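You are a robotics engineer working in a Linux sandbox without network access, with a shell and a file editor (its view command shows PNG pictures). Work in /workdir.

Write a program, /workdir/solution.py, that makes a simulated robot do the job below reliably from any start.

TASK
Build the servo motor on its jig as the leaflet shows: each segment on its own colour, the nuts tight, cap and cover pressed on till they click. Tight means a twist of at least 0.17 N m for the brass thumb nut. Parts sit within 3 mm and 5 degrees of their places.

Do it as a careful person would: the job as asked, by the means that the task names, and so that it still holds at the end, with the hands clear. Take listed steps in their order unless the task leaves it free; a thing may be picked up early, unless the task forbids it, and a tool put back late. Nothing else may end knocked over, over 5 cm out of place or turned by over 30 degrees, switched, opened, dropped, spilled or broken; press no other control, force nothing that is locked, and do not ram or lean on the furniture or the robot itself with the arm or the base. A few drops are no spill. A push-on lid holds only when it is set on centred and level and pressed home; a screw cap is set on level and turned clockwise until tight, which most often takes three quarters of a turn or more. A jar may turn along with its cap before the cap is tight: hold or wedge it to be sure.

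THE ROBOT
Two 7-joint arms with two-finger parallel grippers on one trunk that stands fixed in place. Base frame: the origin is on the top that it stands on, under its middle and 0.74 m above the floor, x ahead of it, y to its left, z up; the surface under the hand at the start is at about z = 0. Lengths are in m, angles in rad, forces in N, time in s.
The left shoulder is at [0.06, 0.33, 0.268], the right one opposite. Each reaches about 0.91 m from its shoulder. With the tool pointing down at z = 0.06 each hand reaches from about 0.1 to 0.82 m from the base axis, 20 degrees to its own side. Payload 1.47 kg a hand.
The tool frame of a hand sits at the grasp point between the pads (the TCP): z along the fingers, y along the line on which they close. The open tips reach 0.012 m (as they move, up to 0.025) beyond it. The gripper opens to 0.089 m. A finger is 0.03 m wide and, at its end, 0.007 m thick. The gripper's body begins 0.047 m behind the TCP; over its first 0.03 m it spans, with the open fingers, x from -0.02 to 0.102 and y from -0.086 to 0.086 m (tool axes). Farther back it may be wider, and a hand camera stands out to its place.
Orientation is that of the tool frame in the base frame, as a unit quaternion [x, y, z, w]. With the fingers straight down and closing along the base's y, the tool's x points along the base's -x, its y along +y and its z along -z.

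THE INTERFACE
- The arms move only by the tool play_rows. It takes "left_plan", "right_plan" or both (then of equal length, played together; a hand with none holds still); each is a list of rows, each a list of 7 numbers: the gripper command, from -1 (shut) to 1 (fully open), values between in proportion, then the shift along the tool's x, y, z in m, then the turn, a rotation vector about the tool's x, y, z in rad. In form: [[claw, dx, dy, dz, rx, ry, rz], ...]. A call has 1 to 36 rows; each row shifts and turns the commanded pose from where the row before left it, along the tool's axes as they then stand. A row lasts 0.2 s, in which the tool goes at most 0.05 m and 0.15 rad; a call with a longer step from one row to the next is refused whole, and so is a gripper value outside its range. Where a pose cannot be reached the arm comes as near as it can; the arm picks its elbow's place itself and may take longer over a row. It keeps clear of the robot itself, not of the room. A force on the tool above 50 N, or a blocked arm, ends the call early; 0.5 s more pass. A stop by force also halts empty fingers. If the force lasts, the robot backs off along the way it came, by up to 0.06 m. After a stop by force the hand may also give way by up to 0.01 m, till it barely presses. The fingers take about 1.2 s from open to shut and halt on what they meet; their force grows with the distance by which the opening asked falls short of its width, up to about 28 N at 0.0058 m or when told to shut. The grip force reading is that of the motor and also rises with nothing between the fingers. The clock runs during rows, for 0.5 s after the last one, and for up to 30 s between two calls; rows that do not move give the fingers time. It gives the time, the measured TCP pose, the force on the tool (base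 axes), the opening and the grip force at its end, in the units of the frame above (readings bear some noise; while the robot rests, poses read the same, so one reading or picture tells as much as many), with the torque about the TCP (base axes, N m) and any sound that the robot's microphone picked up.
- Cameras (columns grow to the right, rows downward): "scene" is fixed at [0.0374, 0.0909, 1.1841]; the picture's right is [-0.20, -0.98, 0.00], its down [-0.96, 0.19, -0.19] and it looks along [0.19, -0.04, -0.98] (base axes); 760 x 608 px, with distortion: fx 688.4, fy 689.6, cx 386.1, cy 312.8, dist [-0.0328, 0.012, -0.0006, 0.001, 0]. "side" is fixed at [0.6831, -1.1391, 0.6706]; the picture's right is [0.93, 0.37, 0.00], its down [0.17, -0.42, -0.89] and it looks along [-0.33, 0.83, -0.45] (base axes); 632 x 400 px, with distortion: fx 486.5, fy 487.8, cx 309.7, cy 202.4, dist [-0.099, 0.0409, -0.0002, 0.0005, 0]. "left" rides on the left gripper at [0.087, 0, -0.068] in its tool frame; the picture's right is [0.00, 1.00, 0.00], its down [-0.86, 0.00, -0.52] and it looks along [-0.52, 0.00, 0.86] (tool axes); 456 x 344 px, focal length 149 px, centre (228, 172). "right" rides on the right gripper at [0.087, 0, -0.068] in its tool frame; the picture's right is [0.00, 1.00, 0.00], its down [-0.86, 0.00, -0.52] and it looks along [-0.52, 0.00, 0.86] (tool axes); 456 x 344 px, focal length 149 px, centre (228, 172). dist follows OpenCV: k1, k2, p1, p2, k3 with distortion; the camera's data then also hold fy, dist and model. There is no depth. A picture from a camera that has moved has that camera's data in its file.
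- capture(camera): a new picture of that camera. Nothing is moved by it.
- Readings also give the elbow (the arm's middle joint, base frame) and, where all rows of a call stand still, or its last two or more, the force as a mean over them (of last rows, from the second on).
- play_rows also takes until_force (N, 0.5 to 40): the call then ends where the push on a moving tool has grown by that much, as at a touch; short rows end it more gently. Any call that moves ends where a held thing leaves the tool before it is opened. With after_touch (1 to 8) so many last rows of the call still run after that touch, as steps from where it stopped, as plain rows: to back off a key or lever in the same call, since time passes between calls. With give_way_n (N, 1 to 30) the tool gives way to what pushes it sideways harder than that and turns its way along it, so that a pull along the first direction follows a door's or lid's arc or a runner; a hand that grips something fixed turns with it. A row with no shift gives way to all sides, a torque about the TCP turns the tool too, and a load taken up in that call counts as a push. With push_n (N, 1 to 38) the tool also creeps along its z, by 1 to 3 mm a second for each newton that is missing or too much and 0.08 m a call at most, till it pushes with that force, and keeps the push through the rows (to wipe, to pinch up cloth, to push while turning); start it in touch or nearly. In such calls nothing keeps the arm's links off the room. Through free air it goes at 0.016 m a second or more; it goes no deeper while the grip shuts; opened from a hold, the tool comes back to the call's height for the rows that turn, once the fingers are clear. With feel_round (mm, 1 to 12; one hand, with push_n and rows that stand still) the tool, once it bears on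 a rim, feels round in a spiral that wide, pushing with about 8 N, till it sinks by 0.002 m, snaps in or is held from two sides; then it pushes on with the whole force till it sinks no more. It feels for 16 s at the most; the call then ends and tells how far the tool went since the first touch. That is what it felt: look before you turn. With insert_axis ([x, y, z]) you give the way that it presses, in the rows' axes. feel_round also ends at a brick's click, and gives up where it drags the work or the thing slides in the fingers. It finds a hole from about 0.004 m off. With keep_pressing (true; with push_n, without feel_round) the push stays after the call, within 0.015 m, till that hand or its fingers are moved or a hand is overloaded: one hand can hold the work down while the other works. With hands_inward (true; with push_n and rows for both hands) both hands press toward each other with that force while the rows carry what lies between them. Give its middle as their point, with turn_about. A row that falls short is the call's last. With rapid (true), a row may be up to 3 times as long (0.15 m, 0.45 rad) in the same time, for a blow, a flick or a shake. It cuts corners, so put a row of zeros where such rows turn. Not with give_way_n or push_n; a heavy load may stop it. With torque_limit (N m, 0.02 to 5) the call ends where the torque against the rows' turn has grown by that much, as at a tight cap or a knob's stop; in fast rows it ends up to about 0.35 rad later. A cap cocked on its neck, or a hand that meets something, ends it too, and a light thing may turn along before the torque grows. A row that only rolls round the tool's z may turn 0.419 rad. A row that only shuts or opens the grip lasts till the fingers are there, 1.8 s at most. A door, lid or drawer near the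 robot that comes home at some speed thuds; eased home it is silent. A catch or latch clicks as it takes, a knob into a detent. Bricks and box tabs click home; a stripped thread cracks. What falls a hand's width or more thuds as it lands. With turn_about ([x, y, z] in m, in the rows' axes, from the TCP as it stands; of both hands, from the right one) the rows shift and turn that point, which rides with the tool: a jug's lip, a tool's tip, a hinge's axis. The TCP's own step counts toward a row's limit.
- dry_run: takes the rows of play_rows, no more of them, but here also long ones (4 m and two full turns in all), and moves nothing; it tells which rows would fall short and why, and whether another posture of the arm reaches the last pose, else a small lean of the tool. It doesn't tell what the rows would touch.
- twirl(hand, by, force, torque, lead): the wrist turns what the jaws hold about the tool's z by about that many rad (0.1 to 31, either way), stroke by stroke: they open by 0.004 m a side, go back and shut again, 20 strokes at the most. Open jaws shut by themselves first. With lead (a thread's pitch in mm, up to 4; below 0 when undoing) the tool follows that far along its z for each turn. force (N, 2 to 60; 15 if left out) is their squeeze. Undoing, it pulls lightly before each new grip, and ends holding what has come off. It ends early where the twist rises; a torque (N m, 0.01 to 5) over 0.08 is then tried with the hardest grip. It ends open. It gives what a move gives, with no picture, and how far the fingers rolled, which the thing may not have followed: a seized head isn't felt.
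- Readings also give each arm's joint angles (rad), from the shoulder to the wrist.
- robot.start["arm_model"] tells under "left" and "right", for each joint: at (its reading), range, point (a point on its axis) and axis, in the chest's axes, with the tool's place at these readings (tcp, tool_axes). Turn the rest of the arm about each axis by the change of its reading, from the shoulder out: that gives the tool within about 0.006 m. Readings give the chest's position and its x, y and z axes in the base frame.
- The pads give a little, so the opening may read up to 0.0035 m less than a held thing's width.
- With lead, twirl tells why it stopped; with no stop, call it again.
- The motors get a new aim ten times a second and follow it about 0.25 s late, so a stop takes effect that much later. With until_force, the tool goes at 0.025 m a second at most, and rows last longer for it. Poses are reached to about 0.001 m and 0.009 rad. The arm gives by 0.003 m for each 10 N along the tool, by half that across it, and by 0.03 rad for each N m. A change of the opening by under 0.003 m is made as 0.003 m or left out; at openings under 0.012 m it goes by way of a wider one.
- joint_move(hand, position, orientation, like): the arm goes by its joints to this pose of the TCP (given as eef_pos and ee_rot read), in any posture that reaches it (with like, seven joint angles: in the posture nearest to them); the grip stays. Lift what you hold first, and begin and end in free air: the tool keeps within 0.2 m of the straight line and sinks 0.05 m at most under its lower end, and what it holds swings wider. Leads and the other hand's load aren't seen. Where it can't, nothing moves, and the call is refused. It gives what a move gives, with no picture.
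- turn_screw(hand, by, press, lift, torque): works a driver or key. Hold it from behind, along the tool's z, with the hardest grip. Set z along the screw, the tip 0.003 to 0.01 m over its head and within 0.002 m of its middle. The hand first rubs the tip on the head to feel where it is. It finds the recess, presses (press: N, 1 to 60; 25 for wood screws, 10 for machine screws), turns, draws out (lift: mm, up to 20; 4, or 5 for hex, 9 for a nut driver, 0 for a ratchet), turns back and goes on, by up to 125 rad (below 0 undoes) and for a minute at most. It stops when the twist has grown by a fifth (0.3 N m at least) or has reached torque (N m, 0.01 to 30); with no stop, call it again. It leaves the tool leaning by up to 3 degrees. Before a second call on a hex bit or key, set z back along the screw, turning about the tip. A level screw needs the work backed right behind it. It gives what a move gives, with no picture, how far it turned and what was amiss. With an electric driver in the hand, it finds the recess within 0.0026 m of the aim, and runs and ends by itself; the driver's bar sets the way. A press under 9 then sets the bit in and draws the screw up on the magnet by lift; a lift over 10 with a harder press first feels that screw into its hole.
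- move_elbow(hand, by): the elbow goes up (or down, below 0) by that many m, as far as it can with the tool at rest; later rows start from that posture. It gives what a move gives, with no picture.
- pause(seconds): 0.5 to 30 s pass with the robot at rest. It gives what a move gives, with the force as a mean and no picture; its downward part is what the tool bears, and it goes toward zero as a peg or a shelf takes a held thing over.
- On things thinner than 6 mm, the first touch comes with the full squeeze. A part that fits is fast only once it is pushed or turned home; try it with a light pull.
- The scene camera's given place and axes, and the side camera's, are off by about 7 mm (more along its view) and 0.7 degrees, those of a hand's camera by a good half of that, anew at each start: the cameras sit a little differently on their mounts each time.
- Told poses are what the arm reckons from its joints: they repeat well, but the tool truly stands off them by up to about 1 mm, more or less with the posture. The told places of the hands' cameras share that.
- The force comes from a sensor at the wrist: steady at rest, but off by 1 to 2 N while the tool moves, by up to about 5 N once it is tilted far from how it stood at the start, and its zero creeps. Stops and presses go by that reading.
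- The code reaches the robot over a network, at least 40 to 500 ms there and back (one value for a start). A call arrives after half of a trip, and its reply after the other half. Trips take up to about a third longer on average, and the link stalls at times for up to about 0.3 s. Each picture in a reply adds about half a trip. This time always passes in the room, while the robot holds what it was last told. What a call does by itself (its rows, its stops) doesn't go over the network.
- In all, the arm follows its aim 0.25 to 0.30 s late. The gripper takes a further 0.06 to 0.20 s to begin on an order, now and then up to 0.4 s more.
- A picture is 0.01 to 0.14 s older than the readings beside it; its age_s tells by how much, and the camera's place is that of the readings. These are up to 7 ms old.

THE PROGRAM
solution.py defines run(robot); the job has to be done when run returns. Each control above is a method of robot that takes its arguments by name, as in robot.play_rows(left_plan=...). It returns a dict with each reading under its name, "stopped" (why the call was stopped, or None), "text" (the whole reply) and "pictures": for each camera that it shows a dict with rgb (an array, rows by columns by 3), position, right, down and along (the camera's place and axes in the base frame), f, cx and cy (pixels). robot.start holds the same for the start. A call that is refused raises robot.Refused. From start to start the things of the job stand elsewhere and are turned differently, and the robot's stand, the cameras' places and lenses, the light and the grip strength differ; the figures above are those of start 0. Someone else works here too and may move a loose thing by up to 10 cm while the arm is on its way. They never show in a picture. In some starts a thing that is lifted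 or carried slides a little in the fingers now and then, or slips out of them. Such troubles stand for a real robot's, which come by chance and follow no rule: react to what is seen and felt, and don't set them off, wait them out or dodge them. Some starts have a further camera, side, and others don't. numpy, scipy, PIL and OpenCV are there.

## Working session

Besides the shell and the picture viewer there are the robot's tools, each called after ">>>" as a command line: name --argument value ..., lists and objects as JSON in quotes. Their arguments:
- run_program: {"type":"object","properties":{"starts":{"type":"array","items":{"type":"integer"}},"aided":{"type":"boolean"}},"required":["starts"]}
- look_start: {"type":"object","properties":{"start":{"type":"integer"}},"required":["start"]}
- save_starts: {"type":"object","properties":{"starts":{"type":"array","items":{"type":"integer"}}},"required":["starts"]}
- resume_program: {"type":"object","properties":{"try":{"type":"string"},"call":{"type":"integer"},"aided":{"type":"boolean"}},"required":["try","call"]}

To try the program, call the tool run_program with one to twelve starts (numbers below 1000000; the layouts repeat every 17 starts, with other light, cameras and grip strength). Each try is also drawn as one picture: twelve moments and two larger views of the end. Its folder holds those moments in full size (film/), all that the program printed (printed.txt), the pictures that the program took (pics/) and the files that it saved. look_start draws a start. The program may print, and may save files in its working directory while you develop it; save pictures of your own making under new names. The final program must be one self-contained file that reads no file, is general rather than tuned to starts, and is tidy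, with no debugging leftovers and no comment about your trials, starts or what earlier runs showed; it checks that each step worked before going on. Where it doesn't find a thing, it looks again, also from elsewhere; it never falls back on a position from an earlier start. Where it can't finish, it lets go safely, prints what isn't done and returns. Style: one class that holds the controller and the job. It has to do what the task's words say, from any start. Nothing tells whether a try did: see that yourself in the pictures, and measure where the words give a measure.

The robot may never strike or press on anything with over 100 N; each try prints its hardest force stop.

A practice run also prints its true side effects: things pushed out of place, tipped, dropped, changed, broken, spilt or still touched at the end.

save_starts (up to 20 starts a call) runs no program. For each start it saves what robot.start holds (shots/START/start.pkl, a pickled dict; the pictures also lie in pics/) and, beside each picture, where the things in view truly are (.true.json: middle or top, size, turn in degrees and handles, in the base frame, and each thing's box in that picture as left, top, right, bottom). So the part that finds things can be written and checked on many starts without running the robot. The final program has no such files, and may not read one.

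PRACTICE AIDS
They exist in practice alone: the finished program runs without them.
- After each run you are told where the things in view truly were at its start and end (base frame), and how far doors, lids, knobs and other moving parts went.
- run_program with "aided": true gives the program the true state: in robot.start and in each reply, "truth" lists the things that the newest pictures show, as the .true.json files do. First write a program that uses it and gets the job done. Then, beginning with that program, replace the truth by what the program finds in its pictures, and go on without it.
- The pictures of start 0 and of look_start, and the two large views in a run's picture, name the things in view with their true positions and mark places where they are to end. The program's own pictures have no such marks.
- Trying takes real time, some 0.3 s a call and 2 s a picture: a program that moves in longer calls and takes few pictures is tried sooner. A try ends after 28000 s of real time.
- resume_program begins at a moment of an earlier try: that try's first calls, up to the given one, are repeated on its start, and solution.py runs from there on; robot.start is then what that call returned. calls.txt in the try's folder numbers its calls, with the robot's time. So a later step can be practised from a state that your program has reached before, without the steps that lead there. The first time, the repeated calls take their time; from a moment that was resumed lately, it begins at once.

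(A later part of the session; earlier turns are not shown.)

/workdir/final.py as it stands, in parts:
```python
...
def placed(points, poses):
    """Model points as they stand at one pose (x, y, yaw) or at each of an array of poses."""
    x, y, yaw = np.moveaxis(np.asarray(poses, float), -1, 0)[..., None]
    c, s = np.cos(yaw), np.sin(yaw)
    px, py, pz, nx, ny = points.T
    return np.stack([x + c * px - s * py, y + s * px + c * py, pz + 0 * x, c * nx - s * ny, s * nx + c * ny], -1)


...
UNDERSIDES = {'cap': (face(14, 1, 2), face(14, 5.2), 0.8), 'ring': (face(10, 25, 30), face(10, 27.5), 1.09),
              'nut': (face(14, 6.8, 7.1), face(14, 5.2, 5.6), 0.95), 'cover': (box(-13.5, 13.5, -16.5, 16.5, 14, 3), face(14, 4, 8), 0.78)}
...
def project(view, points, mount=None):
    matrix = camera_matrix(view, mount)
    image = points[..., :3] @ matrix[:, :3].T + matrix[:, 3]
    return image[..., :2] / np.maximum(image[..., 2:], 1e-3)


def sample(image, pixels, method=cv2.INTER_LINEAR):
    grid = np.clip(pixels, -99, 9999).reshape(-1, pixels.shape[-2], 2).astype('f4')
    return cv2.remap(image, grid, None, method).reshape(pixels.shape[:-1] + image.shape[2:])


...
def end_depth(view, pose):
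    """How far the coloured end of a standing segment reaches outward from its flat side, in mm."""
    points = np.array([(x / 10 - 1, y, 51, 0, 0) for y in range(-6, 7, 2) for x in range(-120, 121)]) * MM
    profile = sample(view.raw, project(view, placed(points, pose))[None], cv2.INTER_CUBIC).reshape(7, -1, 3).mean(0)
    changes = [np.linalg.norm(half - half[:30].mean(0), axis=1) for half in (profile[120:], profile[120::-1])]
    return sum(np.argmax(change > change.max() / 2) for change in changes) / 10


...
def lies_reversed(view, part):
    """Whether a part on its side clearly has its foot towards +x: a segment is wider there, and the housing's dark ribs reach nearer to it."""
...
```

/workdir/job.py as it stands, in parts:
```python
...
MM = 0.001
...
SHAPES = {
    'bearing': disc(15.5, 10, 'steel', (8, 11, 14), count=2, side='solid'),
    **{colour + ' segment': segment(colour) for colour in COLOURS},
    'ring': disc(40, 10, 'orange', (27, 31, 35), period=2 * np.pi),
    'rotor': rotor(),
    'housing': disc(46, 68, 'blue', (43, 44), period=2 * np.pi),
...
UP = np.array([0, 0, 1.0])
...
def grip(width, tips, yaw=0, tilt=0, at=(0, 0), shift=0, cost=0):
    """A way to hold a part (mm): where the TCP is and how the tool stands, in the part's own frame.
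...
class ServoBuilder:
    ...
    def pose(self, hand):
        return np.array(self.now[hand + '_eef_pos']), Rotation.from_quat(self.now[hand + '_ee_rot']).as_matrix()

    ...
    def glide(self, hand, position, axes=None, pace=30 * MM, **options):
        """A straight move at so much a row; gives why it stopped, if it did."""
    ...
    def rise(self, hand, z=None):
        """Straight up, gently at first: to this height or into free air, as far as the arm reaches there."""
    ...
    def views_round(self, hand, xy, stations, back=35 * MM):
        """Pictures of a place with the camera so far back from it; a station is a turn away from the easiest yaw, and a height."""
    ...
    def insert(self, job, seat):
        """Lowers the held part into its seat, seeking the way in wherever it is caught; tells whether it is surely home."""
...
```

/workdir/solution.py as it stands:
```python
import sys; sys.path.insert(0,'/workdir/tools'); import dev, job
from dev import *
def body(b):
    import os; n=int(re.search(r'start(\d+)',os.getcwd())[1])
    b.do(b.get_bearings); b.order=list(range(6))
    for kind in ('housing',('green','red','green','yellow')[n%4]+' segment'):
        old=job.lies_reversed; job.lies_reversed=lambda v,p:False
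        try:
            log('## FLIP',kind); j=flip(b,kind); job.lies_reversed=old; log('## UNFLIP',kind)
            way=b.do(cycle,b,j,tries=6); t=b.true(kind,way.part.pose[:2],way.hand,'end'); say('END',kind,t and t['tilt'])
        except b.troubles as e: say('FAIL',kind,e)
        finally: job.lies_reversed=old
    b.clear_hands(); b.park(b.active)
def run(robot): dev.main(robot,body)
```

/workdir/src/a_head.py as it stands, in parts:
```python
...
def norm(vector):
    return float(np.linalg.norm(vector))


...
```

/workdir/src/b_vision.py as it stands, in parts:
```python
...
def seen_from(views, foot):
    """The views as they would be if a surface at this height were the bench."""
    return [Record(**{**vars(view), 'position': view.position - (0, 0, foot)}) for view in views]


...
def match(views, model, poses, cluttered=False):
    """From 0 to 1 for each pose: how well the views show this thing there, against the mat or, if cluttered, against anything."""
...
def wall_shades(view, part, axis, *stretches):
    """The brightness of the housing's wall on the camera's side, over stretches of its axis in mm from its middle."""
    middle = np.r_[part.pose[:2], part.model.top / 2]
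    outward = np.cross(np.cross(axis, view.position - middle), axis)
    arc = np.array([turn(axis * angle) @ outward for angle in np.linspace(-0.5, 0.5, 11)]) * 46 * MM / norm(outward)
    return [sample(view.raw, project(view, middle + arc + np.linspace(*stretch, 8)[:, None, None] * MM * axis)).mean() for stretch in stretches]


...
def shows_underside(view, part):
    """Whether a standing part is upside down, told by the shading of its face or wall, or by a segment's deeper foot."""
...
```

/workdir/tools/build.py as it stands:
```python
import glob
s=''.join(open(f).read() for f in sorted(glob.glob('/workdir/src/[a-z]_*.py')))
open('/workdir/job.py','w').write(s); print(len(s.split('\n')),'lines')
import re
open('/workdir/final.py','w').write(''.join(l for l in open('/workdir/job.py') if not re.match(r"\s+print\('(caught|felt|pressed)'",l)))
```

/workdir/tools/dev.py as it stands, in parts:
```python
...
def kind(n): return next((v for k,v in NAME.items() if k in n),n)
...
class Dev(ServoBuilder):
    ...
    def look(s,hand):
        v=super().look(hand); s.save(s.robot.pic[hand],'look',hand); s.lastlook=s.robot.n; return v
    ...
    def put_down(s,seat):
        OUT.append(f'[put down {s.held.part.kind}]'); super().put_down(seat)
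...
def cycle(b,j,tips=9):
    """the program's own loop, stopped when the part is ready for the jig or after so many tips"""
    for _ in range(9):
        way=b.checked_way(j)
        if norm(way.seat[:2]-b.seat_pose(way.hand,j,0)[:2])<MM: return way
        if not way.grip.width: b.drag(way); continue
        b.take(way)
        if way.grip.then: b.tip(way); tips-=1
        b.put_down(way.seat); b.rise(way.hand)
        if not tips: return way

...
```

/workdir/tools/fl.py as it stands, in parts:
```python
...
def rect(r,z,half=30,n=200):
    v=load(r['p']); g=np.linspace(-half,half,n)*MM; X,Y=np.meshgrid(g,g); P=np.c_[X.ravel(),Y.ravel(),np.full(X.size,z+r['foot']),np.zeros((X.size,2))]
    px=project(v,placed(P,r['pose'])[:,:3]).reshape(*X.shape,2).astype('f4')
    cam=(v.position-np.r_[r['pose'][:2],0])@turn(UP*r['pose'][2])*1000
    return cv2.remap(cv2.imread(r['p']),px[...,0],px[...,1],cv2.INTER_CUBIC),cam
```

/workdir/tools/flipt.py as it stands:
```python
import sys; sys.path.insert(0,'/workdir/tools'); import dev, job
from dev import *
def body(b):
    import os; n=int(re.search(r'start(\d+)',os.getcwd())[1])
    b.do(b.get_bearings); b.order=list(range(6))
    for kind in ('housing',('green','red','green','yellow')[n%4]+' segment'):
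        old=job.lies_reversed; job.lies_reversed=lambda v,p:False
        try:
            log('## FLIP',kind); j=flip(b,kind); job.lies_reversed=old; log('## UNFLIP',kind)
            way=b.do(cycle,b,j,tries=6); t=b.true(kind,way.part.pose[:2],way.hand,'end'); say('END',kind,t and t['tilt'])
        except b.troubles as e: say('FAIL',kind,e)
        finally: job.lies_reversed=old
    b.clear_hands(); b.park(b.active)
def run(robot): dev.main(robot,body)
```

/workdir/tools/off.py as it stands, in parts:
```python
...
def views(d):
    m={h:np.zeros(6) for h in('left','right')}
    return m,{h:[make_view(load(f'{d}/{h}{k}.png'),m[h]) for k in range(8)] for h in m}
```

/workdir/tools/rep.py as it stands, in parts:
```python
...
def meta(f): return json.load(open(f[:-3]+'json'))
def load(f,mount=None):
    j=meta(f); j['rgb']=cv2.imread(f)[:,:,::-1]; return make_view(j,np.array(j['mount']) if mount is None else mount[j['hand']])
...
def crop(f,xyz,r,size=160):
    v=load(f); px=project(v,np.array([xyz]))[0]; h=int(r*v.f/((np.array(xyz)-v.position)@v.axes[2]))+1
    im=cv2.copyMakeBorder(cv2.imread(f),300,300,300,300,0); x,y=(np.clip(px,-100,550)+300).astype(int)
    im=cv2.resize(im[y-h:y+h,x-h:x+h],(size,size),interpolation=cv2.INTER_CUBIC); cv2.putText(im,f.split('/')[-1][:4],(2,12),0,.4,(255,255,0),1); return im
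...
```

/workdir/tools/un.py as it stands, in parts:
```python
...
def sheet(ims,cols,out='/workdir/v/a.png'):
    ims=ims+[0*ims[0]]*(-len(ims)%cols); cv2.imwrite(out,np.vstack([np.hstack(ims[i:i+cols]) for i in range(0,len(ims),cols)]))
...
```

```bash
cd /workdir; cat > /tmp/e2.py <<'E'
import sys; sys.path.insert(0,'/workdir/tools'); from ed import sub
sub('e','''            views = seen_from(self.views_round(hand, part.pose[:2], ((0, part.foot + 0.11),), 125 * MM), part.foot)
        part.inverted = standing and any(shows_underside(view, part) for view in views)
''','''            views = seen_from(self.views_round(hand, part.pose[:2], [(away, part.foot + 0.11) for away in (-1.2, 0, 1.2)], 125 * MM), part.foot)
        part.inverted = standing and sum(shows_underside(view, part) for view in views) > len(views) / 2
''')
sub('f','''            self.put_down(way.seat)
            self.rise(way.hand)
        raise RuntimeError(f'no hand can bring''','''            self.put_down(way.seat)
            self.withdraw(way)
        raise RuntimeError(f'no hand can bring''',
'''    def clear_hands(self):
''','''    def withdraw(self, way):
        """Takes the hand off a part that it has set down; a finger inside the lying housing first has to back out of it."""
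        if way.grip.then and way.part.model is SHAPES['housing'].lying:
            position, axes = self.aims[way.hand]
            self.glide(way.hand, position - 35 * MM * axes[:, 2], pace=3 * MM)
        self.rise(way.hand)

    def clear_hands(self):
''')
E
python3 /tmp/e2.py; python3 tools/build.py; sed -i 's/b.put_down(way.seat); b.rise(way.hand)/b.put_down(way.seat); b.withdraw(way)/' tools/dev.py
sed -i "s/for kind in ('housing',('green','red','green','yellow')\[n%4\]+' segment'):/for kind in ('housing',):/" tools/flipt.py; cp tools/flipt.py solution.py
cat > /tmp/s10.py <<'E'
import sys; sys.path.insert(0,'/workdir/tools')
from fl import *
np.set_printoptions(precision=2)
ims=[]
for f in sorted(glob.glob(f'/workdir/runs/{sys.argv[1]}*/*look.json')):
    j=json.load(open(f))
    for t in j['truth']:
        if 'housing' in t['name'] and t['tilt'] in (0,180) and j['position'][2]<.23 and abs(norm(np.array(t['centre'][:2])-j['position'][:2])-.125)<.03 and abs(t['centre'][2]-.034)<.003:
            v=load(f[:-4]+'png'); p=Record(kind='housing',model=SHAPES['housing'],pose=np.r_[t['centre'][:2],0])
            if (np.array(t['centre'])-j['position'])@j['along']/norm(np.array(t['centre'])-j['position'])<.9: continue
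            a,b,c=wall_shades(v,p,UP,(8,18),(20.5,26),(28.5,32)); print(f.split('/')[-2][-4:],f.split('/')[-1][:4],t['tilt'],np.array([c/a,(b-a)/(c-a)]),round(j['position'][2]*1000),shows_underside(v,p))
            im=crop(f[:-4]+'png',np.array(t['centre'])+(0,0,.015),.055,200); cv2.putText(im,str(t['tilt']),(2,28),0,.4,(255,255,0),1); ims.append((t['tilt'],im))
sheet([i for t,i in ims if t==0][:12]+[i for t,i in ims if t][:12],6)
E
python3 /tmp/s10.py 074
```

```text
1819 lines
8004 0105 0 [1.39 0.93] 197 False
8004 0126 0 [1.35 0.7 ] 223 False
8004 0144 0 [1.31 0.9 ] 197 False
8005 0085 0 [1.89 0.9 ] 177 False
8005 0125 0 [1.94 0.96] 196 False
8006 0085 0 [1.78 0.83] 177 False
8007 0084 0 [1.38 0.18] 178 True
8007 0104 0 [2.02 0.53] 198 False
8007 0149 0 [2.92 0.38] 198 False
8009 0082 0 [1.6  0.88] 176 False
8009 0111 0 [1.5  0.92] 196 False
8009 0150 0 [1.64 0.92] 196 False
```

>>> run_program --starts '[8010,8011,8012,8013,8014,8015]' --aided true

```text
start 8010: the program ran to its end; ended at 322 s after 191 calls; force stops 0; side effects: none; picture: runs/075_start8010/film.png
truly, at the start (base frame, m): motor bearing middle [0.431, 0.144, 0.005], turned 0.0 degrees; motor bearing middle [0.163, 0.236, 0.005], turned -167.0 degrees; yellow stator segment middle [0.325, -0.006, 0.026], turned 120.0 degrees; green stator segment middle [0.079, 0.139, 0.026], turned 47.0 degrees; red stator segment middle [0.626, 0.297, 0.026], turned -114.0 degrees; yellow stator segment middle [0.137, -0.096, 0.026], turned -169.0 degrees; green stator segment middle [0.287, 0.052, 0.026], turned -25.0 degrees; red stator segment middle [0.434, -0.004, 0.026], turned -159.0 degrees; orange bus ring middle [0.317, 0.163, 0.005], turned -6.0 degrees; blue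 stator housing middle [0.448, -0.464, 0.034], turned -68.0 degrees; servo rotor middle [0.3, -0.512, 0.07], turned 10.0 degrees; front shield middle [0.391, -0.624, 0.014], turned -24.0 degrees; brown lip seal middle [0.194, -0.125, 0.005], turned 18.0 degrees; black shaft spacer middle [0.323, -0.249, 0.005], turned 143.0 degrees; toothed pulley middle [0.24, -0.35, 0.011], turned 11.0 degrees; brass thumb nut middle [0.312, -0.294, 0.007], turned -2.0 degrees
truly, at the end (base frame, m): motor bearing middle [0.431, 0.144, 0.005], turned 0.0 degrees; motor bearing middle [0.163, 0.236, 0.005], turned -167.0 degrees; yellow stator segment middle [0.325, -0.006, 0.026], turned 120.0 degrees; green stator segment middle [0.079, 0.139, 0.026], turned 47.0 degrees; red stator segment middle [0.626, 0.297, 0.026], turned -114.0 degrees; yellow stator segment middle [0.137, -0.096, 0.026], turned -169.0 degrees; green stator segment middle [0.287, 0.052, 0.026], turned -25.0 degrees; red stator segment middle [0.434, -0.004, 0.026], turned -159.0 degrees; orange bus ring middle [0.317, 0.163, 0.005], turned -6.0 degrees; blue stator housing middle [0.448, -0.464, 0.034], turned -69.0 degrees; servo rotor middle [0.3, -0.512, 0.07], turned 10.0 degrees; front shield middle [0.391, -0.624, 0.014], turned -24.0 degrees; brown lip seal middle [0.194, -0.125, 0.005], turned 18.0 degrees; black shaft spacer middle [0.323, -0.249, 0.005], turned 143.0 degrees; toothed pulley middle [0.24, -0.35, 0.011], turned 11.0 degrees; brass thumb nut middle [0.312, -0.294, 0.007], turned -2.0 degrees
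[put down housing] | [put down housing] | [put down housing] | [put down housing] | END housing 0
built 0 calls 191 sim 322.3 real 264

start 8011: the program ran to its end; ended at 251 s after 161 calls; force stops 0; side effects: none; picture: runs/075_start8011/film.png
truly, at the start (base frame, m): motor bearing middle [0.167, -0.233, 0.005], turned -167.0 degrees; motor bearing middle [0.298, -0.307, 0.005], turned -131.0 degrees; yellow stator segment middle [0.232, -0.075, 0.026], turned -77.0 degrees; green stator segment middle [0.367, -0.323, 0.026], turned 170.0 degrees; red stator segment middle [0.346, 0.259, 0.026], turned 37.0 degrees; yellow stator segment middle [0.266, 0.012, 0.026], turned 158.0 degrees; green stator segment middle [0.281, -0.137, 0.026], turned -7.0 degrees; red stator segment middle [0.288, 0.078, 0.026], turned -152.0 degrees; orange bus ring middle [0.114, 0.183, 0.005], turned 29.0 degrees; blue stator housing middle [0.666, -0.354, 0.034], turned -44.0 degrees; servo rotor middle [0.779, -0.413, 0.07], turned 80.0 degrees; front shield middle [0.687, -0.62, 0.014], turned -158.0 degrees; brown lip seal middle [0.594, -0.564, 0.005], turned 151.0 degrees; black shaft spacer middle [0.359, -0.447, 0.005], turned 10.0 degrees; toothed pulley middle [0.427, -0.559, 0.011], turned 103.0 degrees; brass thumb nut middle [0.511, -0.331, 0.007], turned -120.0 degrees
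truly, at the end (base frame, m): motor bearing middle [0.167, -0.233, 0.005], turned -167.0 degrees; motor bearing middle [0.298, -0.307, 0.005], turned -131.0 degrees; yellow stator segment middle [0.232, -0.075, 0.026], turned -77.0 degrees; green stator segment middle [0.367, -0.323, 0.026], turned 170.0 degrees; red stator segment middle [0.346, 0.259, 0.026], turned 37.0 degrees; yellow stator segment middle [0.266, 0.012, 0.026], turned 158.0 degrees; green stator segment middle [0.281, -0.137, 0.026], turned -7.0 degrees; red stator segment middle [0.288, 0.078, 0.026], turned -152.0 degrees; orange bus ring middle [0.114, 0.183, 0.005], turned 29.0 degrees; blue stator housing middle [0.52, -0.456, 0.034], turned 64.0 degrees; servo rotor middle [0.779, -0.413, 0.07], turned 80.0 degrees; front shield middle [0.687, -0.62, 0.014], turned -158.0 degrees; brown lip seal middle [0.594, -0.564, 0.005], turned 151.0 degrees; black shaft spacer middle [0.359, -0.447, 0.005], turned 10.0 degrees; toothed pulley middle [0.427, -0.559, 0.011], turned 103.0 degrees; brass thumb nut middle [0.511, -0.331, 0.007], turned -120.0 degrees
[put down housing] | [put down housing] | [put down housing] | END housing 180
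built 0 calls 161 sim 251.3 real 231

start 8012: the program ran to its end; ended at 249 s after 155 calls; force stops 0; side effects: none; picture: runs/075_start8012/film.png
truly, at the start (base frame, m): motor bearing middle [0.487, 0.329, 0.005], turned 20.0 degrees; motor bearing middle [0.228, 0.028, 0.005], turned -48.0 degrees; yellow stator segment middle [0.332, -0.252, 0.026], turned -64.0 degrees; green stator segment middle [0.161, -0.018, 0.026], turned -78.0 degrees; red stator segment middle [0.502, 0.123, 0.026], turned -104.0 degrees; yellow stator segment middle [0.23, 0.129, 0.026], turned 116.0 degrees; green stator segment middle [0.31, 0.288, 0.026], turned -77.0 degrees; red stator segment middle [0.351, -0.047, 0.026], turned -63.0 degrees; orange bus ring middle [0.544, 0.218, 0.005], turned 119.0 degrees; blue stator housing middle [0.424, -0.445, 0.034], turned 40.0 degrees; servo rotor middle [0.312, -0.403, 0.07], turned -32.0 degrees; front shield middle [0.46, -0.625, 0.014], turned 162.0 degrees; brown lip seal middle [0.103, -0.527, 0.005], turned -104.0 degrees; black shaft spacer middle [0.481, -0.326, 0.005], turned 116.0 degrees; toothed pulley middle [0.291, -0.521, 0.011], turned 92.0 degrees; brass thumb nut middle [0.432, -0.204, 0.007], turned 39.0 degrees
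truly, at the end (base frame, m): motor bearing middle [0.487, 0.329, 0.005], turned 20.0 degrees; motor bearing middle [0.228, 0.028, 0.005], turned -48.0 degrees; yellow stator segment middle [0.332, -0.252, 0.026], turned -64.0 degrees; green stator segment middle [0.161, -0.018, 0.026], turned -78.0 degrees; red stator segment middle [0.502, 0.123, 0.026], turned -104.0 degrees; yellow stator segment middle [0.23, 0.129, 0.026], turned 116.0 degrees; green stator segment middle [0.31, 0.288, 0.026], turned -77.0 degrees; red stator segment middle [0.351, -0.047, 0.026], turned -63.0 degrees; orange bus ring middle [0.544, 0.218, 0.005], turned 119.0 degrees; blue stator housing middle [0.208, -0.653, 0.034], turned -156.0 degrees; servo rotor middle [0.312, -0.403, 0.07], turned -32.0 degrees; front shield middle [0.46, -0.625, 0.014], turned 162.0 degrees; brown lip seal middle [0.103, -0.527, 0.005], turned -104.0 degrees; black shaft spacer middle [0.481, -0.326, 0.005], turned 116.0 degrees; toothed pulley middle [0.291, -0.521, 0.011], turned 92.0 degrees; brass thumb nut middle [0.432, -0.204, 0.007], turned 39.0 degrees
[put down housing] | [put down housing] | [put down housing] | END housing 180
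built 0 calls 155 sim 248.9 real 212

start 8013: the program ran to its end; ended at 348 s after 189 calls; force stops 0; side effects: none; picture: runs/075_start8013/film.png
truly, at the start (base frame, m): motor bearing middle [0.175, 0.358, 0.005], turned 65.0 degrees; motor bearing middle [0.54, 0.484, 0.005], turned -171.0 degrees; yellow stator segment middle [0.34, 0.107, 0.026], turned 165.0 degrees; green stator segment middle [0.427, -0.118, 0.026], turned 59.0 degrees; red stator segment middle [0.229, 0.071, 0.026], turned -9.0 degrees; yellow stator segment middle [0.497, 0.397, 0.026], turned 88.0 degrees; green stator segment middle [0.306, 0.203, 0.026], turned 176.0 degrees; red stator segment middle [0.415, 0.168, 0.026], turned -73.0 degrees; orange bus ring middle [0.572, 0.276, 0.005], turned 96.0 degrees; blue stator housing middle [0.316, -0.242, 0.034], turned 76.0 degrees; servo rotor middle [0.166, -0.152, 0.07], turned -112.0 degrees; front shield middle [0.14, -0.477, 0.014], turned 134.0 degrees; brown lip seal middle [0.458, -0.286, 0.005], turned 68.0 degrees; black shaft spacer middle [0.226, -0.317, 0.005], turned 2.0 degrees; toothed pulley middle [0.396, -0.42, 0.011], turned 67.0 degrees; brass thumb nut middle [0.231, -0.031, 0.007], turned 134.0 degrees
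truly, at the end (base frame, m): motor bearing middle [0.175, 0.358, 0.005], turned 65.0 degrees; motor bearing middle [0.54, 0.484, 0.005], turned -171.0 degrees; yellow stator segment middle [0.34, 0.107, 0.026], turned 165.0 degrees; green stator segment middle [0.427, -0.118, 0.026], turned 59.0 degrees; red stator segment middle [0.229, 0.071, 0.026], turned -9.0 degrees; yellow stator segment middle [0.497, 0.397, 0.026], turned 88.0 degrees; green stator segment middle [0.306, 0.203, 0.026], turned 176.0 degrees; red stator segment middle [0.415, 0.168, 0.026], turned -73.0 degrees; orange bus ring middle [0.572, 0.276, 0.005], turned 96.0 degrees; blue stator housing middle [0.26, -0.241, 0.034], turned 76.0 degrees; servo rotor middle [0.166, -0.152, 0.07], turned -112.0 degrees; front shield middle [0.14, -0.477, 0.014], turned 134.0 degrees; brown lip seal middle [0.458, -0.286, 0.005], turned 68.0 degrees; black shaft spacer middle [0.226, -0.317, 0.005], turned 2.0 degrees; toothed pulley middle [0.396, -0.42, 0.011], turned 67.0 degrees; brass thumb nut middle [0.231, -0.031, 0.007], turned 134.0 degrees
[put down housing] | [put down housing] | SLIP housing after 6s foot 40 d_jig 191 | -> [-32.9  68.2  41. ] tilt 9 | the fingers did not close on the housing | the housing is no longer where it was seen | END housing 0
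built 0 calls 189 sim 347.6 real 284

start 8014: the program ran to its end; ended at 345 s after 207 calls; force stops 0; side effects: none; picture: runs/075_start8014/film.png
truly, at the start (base frame, m): motor bearing middle [0.363, -0.122, 0.005], turned -96.0 degrees; motor bearing middle [0.181, -0.057, 0.005], turned -23.0 degrees; yellow stator segment middle [0.264, 0.297, 0.026], turned 68.0 degrees; green stator segment middle [0.255, -0.08, 0.026], turned 5.0 degrees; red stator segment middle [0.293, 0.159, 0.026], turned -18.0 degrees; yellow stator segment middle [0.437, -0.18, 0.026], turned 167.0 degrees; green stator segment middle [0.34, -0.055, 0.026], turned 33.0 degrees; red stator segment middle [0.199, -0.25, 0.026], turned -99.0 degrees; orange bus ring middle [0.474, 0.098, 0.005], turned -50.0 degrees; blue stator housing middle [0.214, -0.446, 0.034], turned -51.0 degrees; servo rotor middle [0.346, -0.581, 0.07], turned 140.0 degrees; front shield middle [0.485, -0.609, 0.014], turned -1.0 degrees; brown lip seal middle [0.281, -0.348, 0.005], turned -128.0 degrees; black shaft spacer middle [0.151, -0.703, 0.005], turned 81.0 degrees; toothed pulley middle [0.373, -0.759, 0.011], turned 178.0 degrees; brass thumb nut middle [0.235, -0.639, 0.007], turned 48.0 degrees
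truly, at the end (base frame, m): motor bearing middle [0.363, -0.122, 0.005], turned -96.0 degrees; motor bearing middle [0.181, -0.057, 0.005], turned -23.0 degrees; yellow stator segment middle [0.264, 0.297, 0.026], turned 68.0 degrees; green stator segment middle [0.255, -0.08, 0.026], turned 5.0 degrees; red stator segment middle [0.293, 0.159, 0.026], turned -18.0 degrees; yellow stator segment middle [0.437, -0.18, 0.026], turned 167.0 degrees; green stator segment middle [0.34, -0.055, 0.026], turned 33.0 degrees; red stator segment middle [0.199, -0.25, 0.026], turned -99.0 degrees; orange bus ring middle [0.474, 0.098, 0.005], turned -50.0 degrees; blue stator housing middle [0.249, -0.761, 0.034], turned -63.0 degrees; servo rotor middle [0.346, -0.581, 0.07], turned 140.0 degrees; front shield middle [0.485, -0.609, 0.014], turned -1.0 degrees; brown lip seal middle [0.281, -0.348, 0.005], turned -128.0 degrees; black shaft spacer middle [0.151, -0.703, 0.005], turned 81.0 degrees; toothed pulley middle [0.373, -0.759, 0.011], turned 178.0 degrees; brass thumb nut middle [0.235, -0.639, 0.007], turned 48.0 degrees
[put down housing] | [put down housing] | [put down housing] | [put down housing] | [put down housing] | END housing 0
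built 0 calls 207 sim 345.3 real 291

start 8015: the program ran to its end; ended at 333 s after 194 calls; force stops 0; side effects: none; picture: runs/075_start8015/film.png
truly, at the start (base frame, m): motor bearing middle [0.219, 0.23, 0.005], turned 40.0 degrees; motor bearing middle [0.361, 0.411, 0.005], turned 145.0 degrees; yellow stator segment middle [0.374, 0.261, 0.026], turned 163.0 degrees; green stator segment middle [0.441, 0.046, 0.026], turned 25.0 degrees; red stator segment middle [0.447, 0.418, 0.026], turned -63.0 degrees; yellow stator segment middle [0.311, 0.313, 0.026], turned 4.0 degrees; green stator segment middle [0.508, 0.536, 0.026], turned -144.0 degrees; red stator segment middle [0.516, 0.318, 0.026], turned -69.0 degrees; orange bus ring middle [0.61, 0.403, 0.005], turned 76.0 degrees; blue stator housing middle [0.496, -0.274, 0.034], turned -108.0 degrees; servo rotor middle [0.295, -0.183, 0.07], turned 100.0 degrees; front shield middle [0.37, -0.482, 0.014], turned -80.0 degrees; brown lip seal middle [0.248, -0.414, 0.005], turned 142.0 degrees; black shaft spacer middle [0.264, -0.047, 0.005], turned 165.0 degrees; toothed pulley middle [0.2, -0.481, 0.011], turned 1.0 degrees; brass thumb nut middle [0.201, -0.315, 0.007], turned 118.0 degrees
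truly, at the end (base frame, m): motor bearing middle [0.219, 0.23, 0.005], turned 40.0 degrees; motor bearing middle [0.361, 0.411, 0.005], turned 145.0 degrees; yellow stator segment middle [0.374, 0.261, 0.026], turned 163.0 degrees; green stator segment middle [0.441, 0.046, 0.026], turned 25.0 degrees; red stator segment middle [0.447, 0.418, 0.026], turned -63.0 degrees; yellow stator segment middle [0.311, 0.313, 0.026], turned 4.0 degrees; green stator segment middle [0.508, 0.536, 0.026], turned -144.0 degrees; red stator segment middle [0.516, 0.318, 0.026], turned -69.0 degrees; orange bus ring middle [0.61, 0.403, 0.005], turned 76.0 degrees; blue stator housing middle [0.493, -0.276, 0.034], turned -106.0 degrees; servo rotor middle [0.295, -0.183, 0.07], turned 100.0 degrees; front shield middle [0.37, -0.482, 0.014], turned -80.0 degrees; brown lip seal middle [0.248, -0.414, 0.005], turned 142.0 degrees; black shaft spacer middle [0.264, -0.047, 0.005], turned 165.0 degrees; toothed pulley middle [0.2, -0.481, 0.011], turned 1.0 degrees; brass thumb nut middle [0.201, -0.315, 0.007], turned 118.0 degrees
[put down housing] | [put down housing] | [put down housing] | [put down housing] | END housing 0
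built 0 calls 194 sim 333.3 real 257
```

```bash
cd /workdir; for d in runs/075_start*; do echo "== $d"; grep -E '^## (UNFLIP|fallen|SLIP|END|FAIL|the |no |->)' $d/log.txt | sed -E 's/array//; s/ +/ /g; s/housing//; s/foot 0 true//' | cut -c3-110; done; sed -i 's/{sys.argv\[1\]}\*/{sys.argv[1]}_*/' /tmp/s10.py; python3 /tmp/s10.py 075 | awk '{k=$1" "$3; a[k]=a[k]" "$4" "$5" "$6} END{for(k in a) print k,a[k]}' | sort | cut -c1-330
```

```text
== runs/075_start8010
 fallen  call 87 inverted [ 448.3 -463.8 0. ]  (([ 448., -464., 34.]), 0, -68.0)
 fallen  call 109 lying [ 449.4 -465.9 87.4]  (([ 449., -466., 46.]), 90, -2.0)
 UNFLIP 
 fallen  call 138 inverted [ 447.5 -462.9 0. ]  (([ 448., -463., 34.]), 180, 71.0)
 fallen  call 159 lying [ 449.4 -466.3 445.6]  (([ 449., -466., 46.]), 90, -4.0)
 fallen  call 188 upright [ 448.6 -464.5 0. ]  (([ 448., -464., 34.]), 0, -69.0)
 END  0
== runs/075_start8011
 fallen  call 89 inverted [ 666.7 -352.4 0. ]  (([ 666., -354., 34.]), 0, -44.0)
 fallen  call 112 lying [ 668.9 -353.3 462.4]  (([ 667., -355., 46.]), 90, 13.0)
 fallen  call 130 lying [ 518.2 -459.3 90.5]  (([ 517., -460., 46.]), 90, 0.0)
 UNFLIP 
 fallen  call 158 upright [ 521.5 -455.9 0. ]  (([ 520., -456., 34.]), 180, 64.0)
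 END  180
== runs/075_start8012
 fallen  call 83 inverted [ 423.9 -444.5 0. ]  (([ 424., -445., 34.]), 0, 40.0)
 fallen  call 106 lying [ 422.6 -446.8 417.6]  (([ 424., -448., 46.]), 90, -32.0)
 fallen  call 124 lying [ 204.4 -649.9 0.4]  (([ 204., -650., 46.]), 90, -90.0)
 UNFLIP 
 fallen  call 152 upright [ 207.9 -652.4 0. ]  (([ 208., -653., 34.]), 180, -156.0)
 END  180
== runs/075_start8013
 fallen  call 87 inverted [ 315.6 -240.7 0. ]  (([ 316., -242., 34.]), 0, 76.0)
 fallen  call 111 lying [ 315.5 -239.5 462.2]  (([ 316., -240., 46.]), 90, 13.0)
 SLIP  after 6s foot 40 d_jig 191
 -> [-32.9 68.2 41. ] tilt 9
 the  slipped out of the fingers
 fallen  call 142 inverted [ 283.4 -175.2 0. ]  (([ 283., -171., 41.]), 9, 76.0)
 the fingers did not close on the 
 fallen  call 157 inverted [ 283.4 -175.2 0. ] foot 0 LOST true (([ 260., -241., 34.]), 0, 76.0)
 the  is no longer where it was seen
 fallen  call 185 upright [ 259.8 -239.9 0. ]  (([ 260., -241., 34.]), 0, 76.0)
 UNFLIP 
 END  0
== runs/075_start8014
 fallen  call 88 inverted [ 214.3 -446.2 0. ]  (([ 214., -446., 34.]), 0, -51.0)
 fallen  call 109 lying [ 213.1 -448. 407.6]  (([ 212., -447., 46.]), 90, -43.0)
 fallen  call 127 lying [ 246.4 -757.8 0. ]  (([ 246., -757., 46.]), 90, -90.0)
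 UNFLIP 
 fallen  call 155 inverted [ 249.3 -760.8 0. ]  (([ 249., -761., 34.]), 180, -80.0)
 fallen  call 176 lying [ 247.2 -763.2 372.7]  (([ 247., -763., 46.]), 90, -78.0)
 fallen  call 204 upright [ 249.6 -761.4 0. ]  (([ 249., -761., 34.]), 0, -63.0)
 END  0
== runs/075_start8015
 fallen  call 87 inverted [ 496.3 -274.3 0. ]  (([ 496., -274., 34.]), 0, -108.0)
 fallen  call 110 lying [ 495.6 -276.1 86.9]  (([ 496., -276., 46.]), 90, 177.0)
 UNFLIP 
 fallen  call 138 inverted [ 494.5 -273.5 0. ]  None
 fallen  call 160 lying [ 493.7 -276.2 87. ]  (([ 495., -276., 46.]), 90, 177.0)
 fallen  call 190 upright [ 492.8 -275.9 0. ]  (([ 493., -276., 34.]), 0, -106.0)
 END  0
8010 0  [1.28 0.99] 176 [1.64 0.85] 177 [1.48 0.72] 176 [1.2 0.92] 196 [1.7 0.97] 197 [1.3 0.9] 197
8010 180  [ 1.2 -0.1] [1.49 0.09] 197 [1.46 0.36] 197
8011 0  [1.1 0.08] 176 [1.44 1. ]
8011 180  [1.1 0.17] 196 [ 1.18 -0.03] [ 1.84 -0.02]
8012 0  [1.42 0.71] 176 [1.84 0.83] 177 [1.52 1. ]
8012 180  [1.07 0.06] 197 [1.4 0.55] 197 [1.59 0.13] 197
8013 0  [1.4 0.76] 177 [1.87 0.88] 177 [1.26 0.6 ] [1.29 1.23] 197 [1.59 0.83] 197 [1.13 0.62] 197
8014 0  [1.23 0.87] 177 [1.63 0.93] 177 [1.98 0.93] 176 [1.07 1.14] 197 [1.26 0.44] 196 [1.83 0.78] 196
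8014 180  [1.06 0.57] 197 [1.26 0.17] 196 [1.77 0.2 ]
8015 0  [1.53 1.01] 177 [1.83 0.95] 176 [1.52 0.73] 176 [1.28 0.78] 197 [1.99 0.82] 197 [1.22 0.7 ]
```

View /workdir/v/a.png

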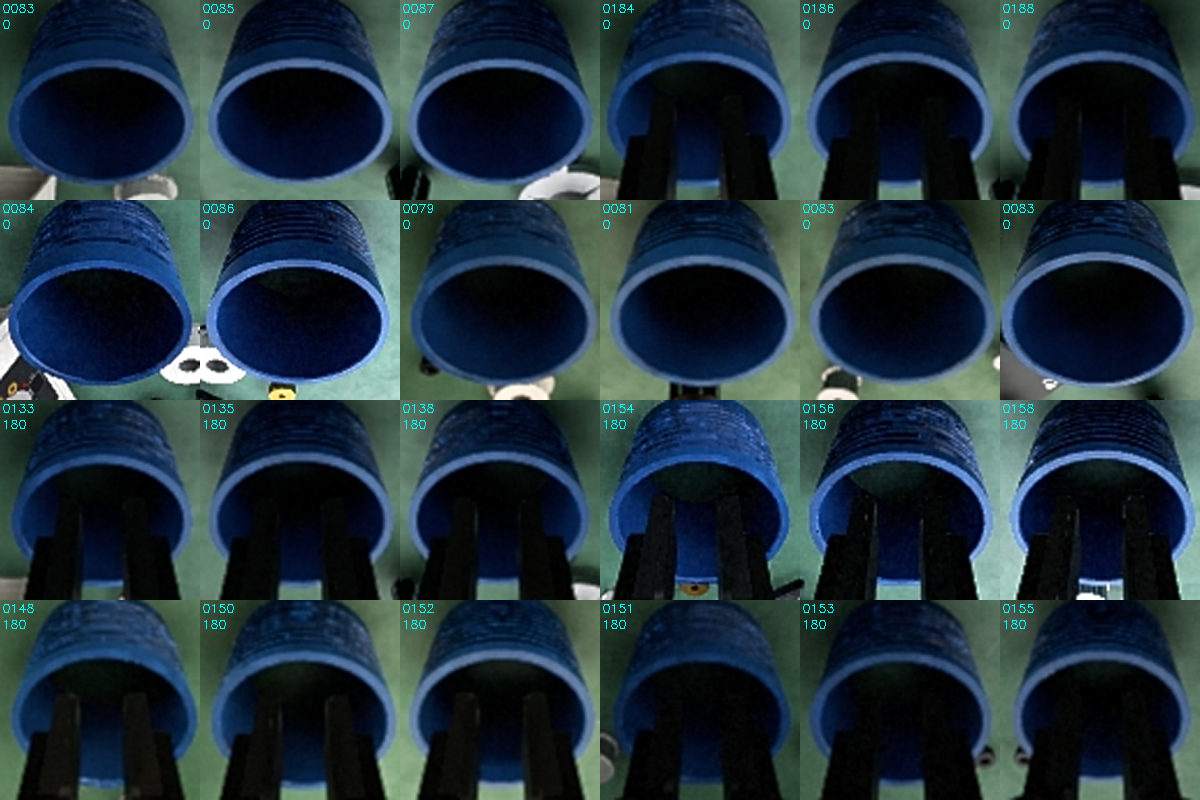

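```bash
cd /workdir; cat > /tmp/s11.py <<'E'
import sys; sys.path.insert(0,'/workdir/tools')
from fl import *
np.set_printoptions(precision=2)
C=[]
for f in sorted(glob.glob('/workdir/runs/07[45]_*/log.txt')):
    caps=[]
    for l in open(f):
        m=re.match(r'(\d+) capture',l)
        if m: caps.append(int(m[1]))
        m=re.match(r'## fallen housing call (\d+) (inverted|upright) \[ *([-\d.]+) +([-\d.]+) +([-\d.]+) *\] foot (\d+)  true (.*)',l)
        if m:
            t=re.search(r'\]\), (\d+)',m[7]); tilt=int(t[1]) if t else 180
            xy=np.array([float(m[3]),float(m[4])])*MM; vs=[]
            for c in caps[-3:]:
                p=f'{os.path.dirname(f)}/{c:04d}_look.png'
                if os.path.exists(p):
                    j=meta(p)
                    if j['position'][2]<.24 and abs(norm(xy-j['position'][:2])-.125)<.03 and c>int(m[1])-8: vs.append(load(p))
            if vs and tilt in(0,180): C.append((f.split('/')[-2][-4:],int(m[1]),tilt,xy,vs))
        if l.startswith('## fallen'): caps=[]
for run,call,tilt,xy,vs in C:
    p=Record(kind='housing',model=SHAPES['housing'],pose=np.r_[xy,0])
    prof=np.sum([wall_shades(v,p,UP,*[(z-.5,z+.5) for z in range(36,9,-2)]) for v in vs],0)
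    a,b,c=np.sum([wall_shades(v,p,UP,(8,18),(20.5,26),(28.5,32)) for v in vs],0)
    a2,b2,c2=np.sum([wall_shades(v,p,UP,(10,18),(22,26.5),(28,31.5)) for v in vs],0)
    print(run,call,tilt,len(vs),np.round(100*prof/a).astype(int),np.array([c/a,(b-a)/(c-a),(b2-a2)/(c2-a2)]))
E
python3 /tmp/s11.py
```

```text
8004 105 0 1 [246 187 145 139 141 141 142 143 131 110 108 107  85  89] [1.4  1.03 1.06]
8004 144 0 1 [215 148 129 130 132 130 130 119 110 111 104  84  88 110] [1.3  0.79 0.92]
8005 85 0 1 [432 226 184 191 193 193 194 191 103  67 137 107  71 120] [1.9  0.92 1.04]
8005 125 0 1 [431 248 190 197 200 196 195 183 114  79 128 112  83 106] [1.95 0.87 0.97]
8006 85 0 1 [381 244 177 181 180 179 176 176 124  78 117 108  72 110] [1.79 0.9  0.97]
8006 125 0 1 [525 340 226 192 199 205 203 178 134 114 110  96  91  96] [2.   0.87 1.02]
8007 84 0 1 [388 165 137 143 144 145 147 141  95  77 122  89  85 124] [1.42 0.93 1.06]
8007 104 0 1 [411 200 178 188 185 188 192 155  98 122 138  82  89 103] [1.85 0.79 0.96]
8007 149 0 1 [649 307 241 252 257 254 251 174  91 125 153  77  75  91] [2.49 0.71 0.9 ]
8009 82 0 1 [240 199 163 159 160 158 158 153 128  94 102 115  93  94] [1.6  0.9  0.97]
8009 111 0 1 [222 179 150 146 148 149 150 143 120 103 108 102  93  97] [1.47 0.94 1.03]
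8009 150 0 1 [246 203 169 162 163 164 164 157 128 103 104 102  94  97] [1.64 0.91 0.99]
8010 87 0 3 [344 176 142 145 145 144 145 134  97  91 111  97  97 108] [1.44 0.8  0.96]
8010 138 180 3 [348 214 145 139 122 101 108 106  93 101 107  99 103 101] [1.38 0.09 0.09]
8010 188 0 3 [346 211 142 136 137 136 136 128 108 101 106  99  96 101] [1.37 0.82 0.96]
8011 89 0 2 [279 145 130 132 133 132 133 137 102  80 106 102  91 111] [1.32 0.97 1.03]
8011 158 180 3 [283 157 126 129 110  87 104 109  98 106 104  89 101 105] [ 1.26  0.03 -0.08]
8012 83 0 3 [328 215 156 157 157 157 156 149 114  94 110 103  90 103] [1.56 0.88 0.98]
8012 152 180 3 [220 165 140 135 116 104 114 109 100 103 102  97 101 100] [1.33 0.25 0.3 ]
8013 87 0 3 [369 269 173 146 144 145 144 137 115  94 100 106  95  99] [1.52 0.75 0.89]
8013 185 0 3 [282 194 137 124 125 126 123 118 104  95  97 100 104 103] [1.27 0.73 0.91]
8014 88 0 3 [394 263 160 147 148 150 151 145 114  90 107 106  92 100] [1.49 0.92 1.04]
8014 155 180 3 [255 184 140 130 113  97 105 113 107 108 106  98  98  97] [1.3  0.2  0.11]
8014 204 0 3 [252 183 136 127 127 127 125 121 108 100 103 102  96  98] [1.28 0.78 0.91]
8015 87 0 3 [379 236 162 163 163 163 163 156 115  89 114 108  85 100] [1.62 0.9  1.  ]
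8015 138 180 3 [318 209 153 150 126  95 106 113  89  96 109 103 105 100] [1.47 0.07 0.03]
8015 190 0 3 [319 205 146 144 146 145 144 135 103  89 106 109 102 101] [1.44 0.83 0.96]
```

```bash
cd /workdir; cat > /tmp/e3.py <<'E'
import sys; sys.path.insert(0,'/workdir/tools'); from ed import sub
sub('b',('def shows_underside(view, part):','def true_to_shading'),'''def shows_underside(views, part):
    """Whether a standing part is upside down, told by the shading of its wall or face, or by a segment's deeper foot."""
    if part.kind == 'housing':
        ribs, between, band = sum((wall_shades(view, part, UP, (10, 18), (22, 26.5), (28, 31.5)) for view in views), np.zeros(3))
        return band > 1.12 * ribs and between < (ribs + band) / 2
    if part.kind.endswith('segment'):
        return norm(views[0].position[:2] - part.pose[:2]) < 22 * MM and end_depth(views[0], part.pose) > 15
    if part.kind not in UNDERSIDES:
        return False
    first, second, ratio = UNDERSIDES[part.kind]
    first, second = (sample(views[0].raw, project(views[0], placed(points, part.pose))[None]).mean() for points in (first, second))
    return first < ratio * second


''')
sub('e',"standing and sum(shows_underside(view, part) for view in views) > len(views) / 2","standing and shows_underside(views, part)")
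E
python3 /tmp/e3.py; python3 tools/build.py; sed -n '/^def end_depth/,/^def true_to_shading/p' final.py; cat > /tmp/s12.py <<'E'
exec(open('/tmp/s11.py').read().split("for run,call,tilt,xy,vs in C:")[0])
print([(tilt,bool(shows_underside(vs,Record(kind='housing',model=SHAPES['housing'],pose=np.r_[xy,0])))) for run,call,tilt,xy,vs in C], shows_underside([],Record(kind='housing')))
rows=pickle.load(open('/tmp/rows.pkl','rb')); from collections import Counter; n=Counter()
for r in rows:
    if r['kind'].endswith('segment') and r['tilt'] in (0,180):
        n[r['tilt'],bool(shows_underside(seen_from([load(r['p'])],r['foot']),Record(kind=r['kind'],pose=r['pose'])))]+=1
print(n); n=Counter()
for r in pickle.load(open('/tmp/L.pkl','rb')):
    if r['head'] is not None:
        pose=r['pose'].copy(); pose[2]+=np.pi*(np.cos(r['head']-pose[2])<0); v=seen_from([load(r['p'])],r['foot'])[0]
        n[r['kind'],*[bool(lies_reversed(v,Record(kind=r['kind'],model=SHAPES[r['kind']].lying,pose=pose+(0,0,f)))) for f in (0,np.pi)]]+=1
print(n)
E
python3 /tmp/s12.py
```

```text
1819 lines
def end_depth(view, pose):
    """How far the coloured end of a standing segment reaches outward from its flat side, in mm."""
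    points = np.array([(x / 10 - 1, y, 51, 0, 0) for y in range(-6, 7, 2) for x in range(-120, 121)]) * MM
    profile = sample(view.raw, project(view, placed(points, pose))[None], cv2.INTER_CUBIC).reshape(7, -1, 3).mean(0)
    changes = [np.linalg.norm(half - half[:30].mean(0), axis=1) for half in (profile[120:], profile[120::-1])]
    return sum(np.argmax(change > change.max() / 2) for change in changes) / 10


def wall_shades(view, part, axis, *stretches):
    """The brightness of the housing's wall on the camera's side, over stretches of its axis in mm from its middle."""
    middle = np.r_[part.pose[:2], part.model.top / 2]
    outward = np.cross(np.cross(axis, view.position - middle), axis)
    arc = np.array([turn(axis * angle) @ outward for angle in np.linspace(-0.5, 0.5, 11)]) * 46 * MM / norm(outward)
    return [sample(view.raw, project(view, middle + arc + np.linspace(*stretch, 8)[:, None, None] * MM * axis)).mean() for stretch in stretches]


def lies_reversed(view, part):
    """Whether a part on its side clearly has its foot towards +x: a segment is wider there, and the housing's dark ribs reach nearer to it."""
    if part.kind == 'housing':
        ahead, behind = wall_shades(view, part, heading3(part.pose[2]), (20.5, 26), (-26, -20.5))
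        return ahead < 0.9 * behind
    if not part.kind.endswith('segment'):
        return False
    flanks = np.array([(x * MM, side * 17.5 * MM, 9 * MM, 0, side) for x in range(19, 25) for side in (-1, 1)])
    points = placed(around(flanks, (0, np.pi)), part.pose)
    _, edges, across = edges_in(view, points, view.mount, 3)
    ahead, behind = ((edges - project(view, points)) * across).sum(1).reshape(2, -1).mean(1)
    return ahead > behind + 0.4


def shows_underside(views, part):
    """Whether a standing part is upside down, told by the shading of its wall or face, or by a segment's deeper foot."""
    if part.kind == 'housing':
        ribs, between, band = sum((wall_shades(view, part, UP, (10, 18), (22, 26.5), (28, 31.5)) for view in views), np.zeros(3))
        return band > 1.12 * ribs and between < (ribs + band) / 2
    if part.kind.endswith('segment'):
        return norm(views[0].position[:2] - part.pose[:2]) < 22 * MM and end_depth(views[0], part.pose) > 15
    if part.kind not in UNDERSIDES:
        return False
    first, second, ratio = UNDERSIDES[part.kind]
    first, second = (sample(views[0].raw, project(views[0], placed(points, part.pose))[None]).mean() for points in (first, second))
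    return first < ratio * second


def true_to_shading(view, pose):
[(0, False), (0, False), (0, False), (0, False), (0, False), (0, False), (0, False), (0, False), (0, False), (0, False), (0, False), (0, False), (0, False), (180, True), (0, False), (0, False), (180, True), (0, False), (180, True), (0, False), (0, False), (0, False), (180, True), (0, False), (0, False), (180, True), (0, False)] False
Counter({(0, False): 178, (180, True): 61})
Counter({('red segment', False, True): 28, ('yellow segment', False, True): 11, ('green segment', False, True): 6, ('housing', False, True): 3, ('green segment', False, False): 3, ('yellow segment', False, False): 1})
```

```bash
cd /workdir; cat > /tmp/s13.py <<'E'
import sys; sys.path.insert(0,'/workdir/tools')
from fl import *
rows=pickle.load(open('/tmp/rows.pkl','rb')); ims=[]
for k in ('pulley','seal','spacer','bearing'):
    S=[r for r in rows if r['kind']==k and 80<r['tilt']<100]; print(k,len(S)); seen=set(); got=[]
    for r in S:
        if r['run'] in seen and len({q['run'] for q in S})>=6: continue
        seen.add(r['run']); im,cam=rect(r,SHAPES[k].radius*1.6,22,200); cv2.putText(im,f"{k} {cam.round().astype(int)}",(2,12),0,.4,(255,255,0),1); got.append(im)
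    got=got[::max(1,len(got)//6)][:6]; ims+=got+[np.zeros((200,200,3),'u1')]*(6-len(got))
sheet(ims,6)
E
python3 /tmp/s13.py
```

```text
pulley 6
seal 1
spacer 0
bearing 0
```

View /workdir/v/a.png

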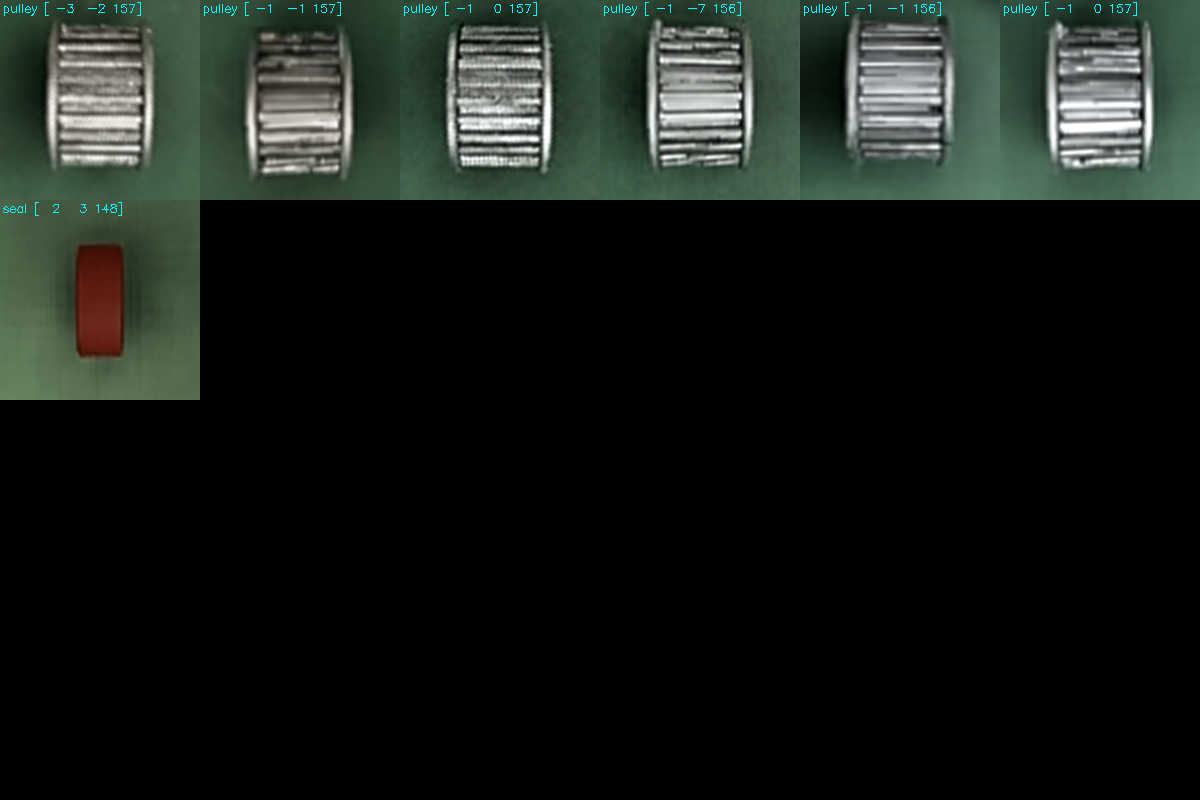

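```bash
cd /workdir; cp final.py solution.py; cp final.py v/final_v13.py; cp -r src src_v13; python3 -m pyflakes solution.py 2>&1 | head; python3 -c "import ast;ast.parse(open('solution.py').read())"; grep -n "print(" solution.py; df -h /workdir /tmp | tail -2
```

```text
python3.13: No module named pyflakes
1785:                print(trouble)
1806:            print('Not done:', ', '.join(missing + ['tightening the nuts'] * (not self.tight)))
1810:            print('The hand could not be moved clear.')
/dev/vda        252G   12G   70G  15% /
/dev/vda        252G   12G   70G  15% /
```

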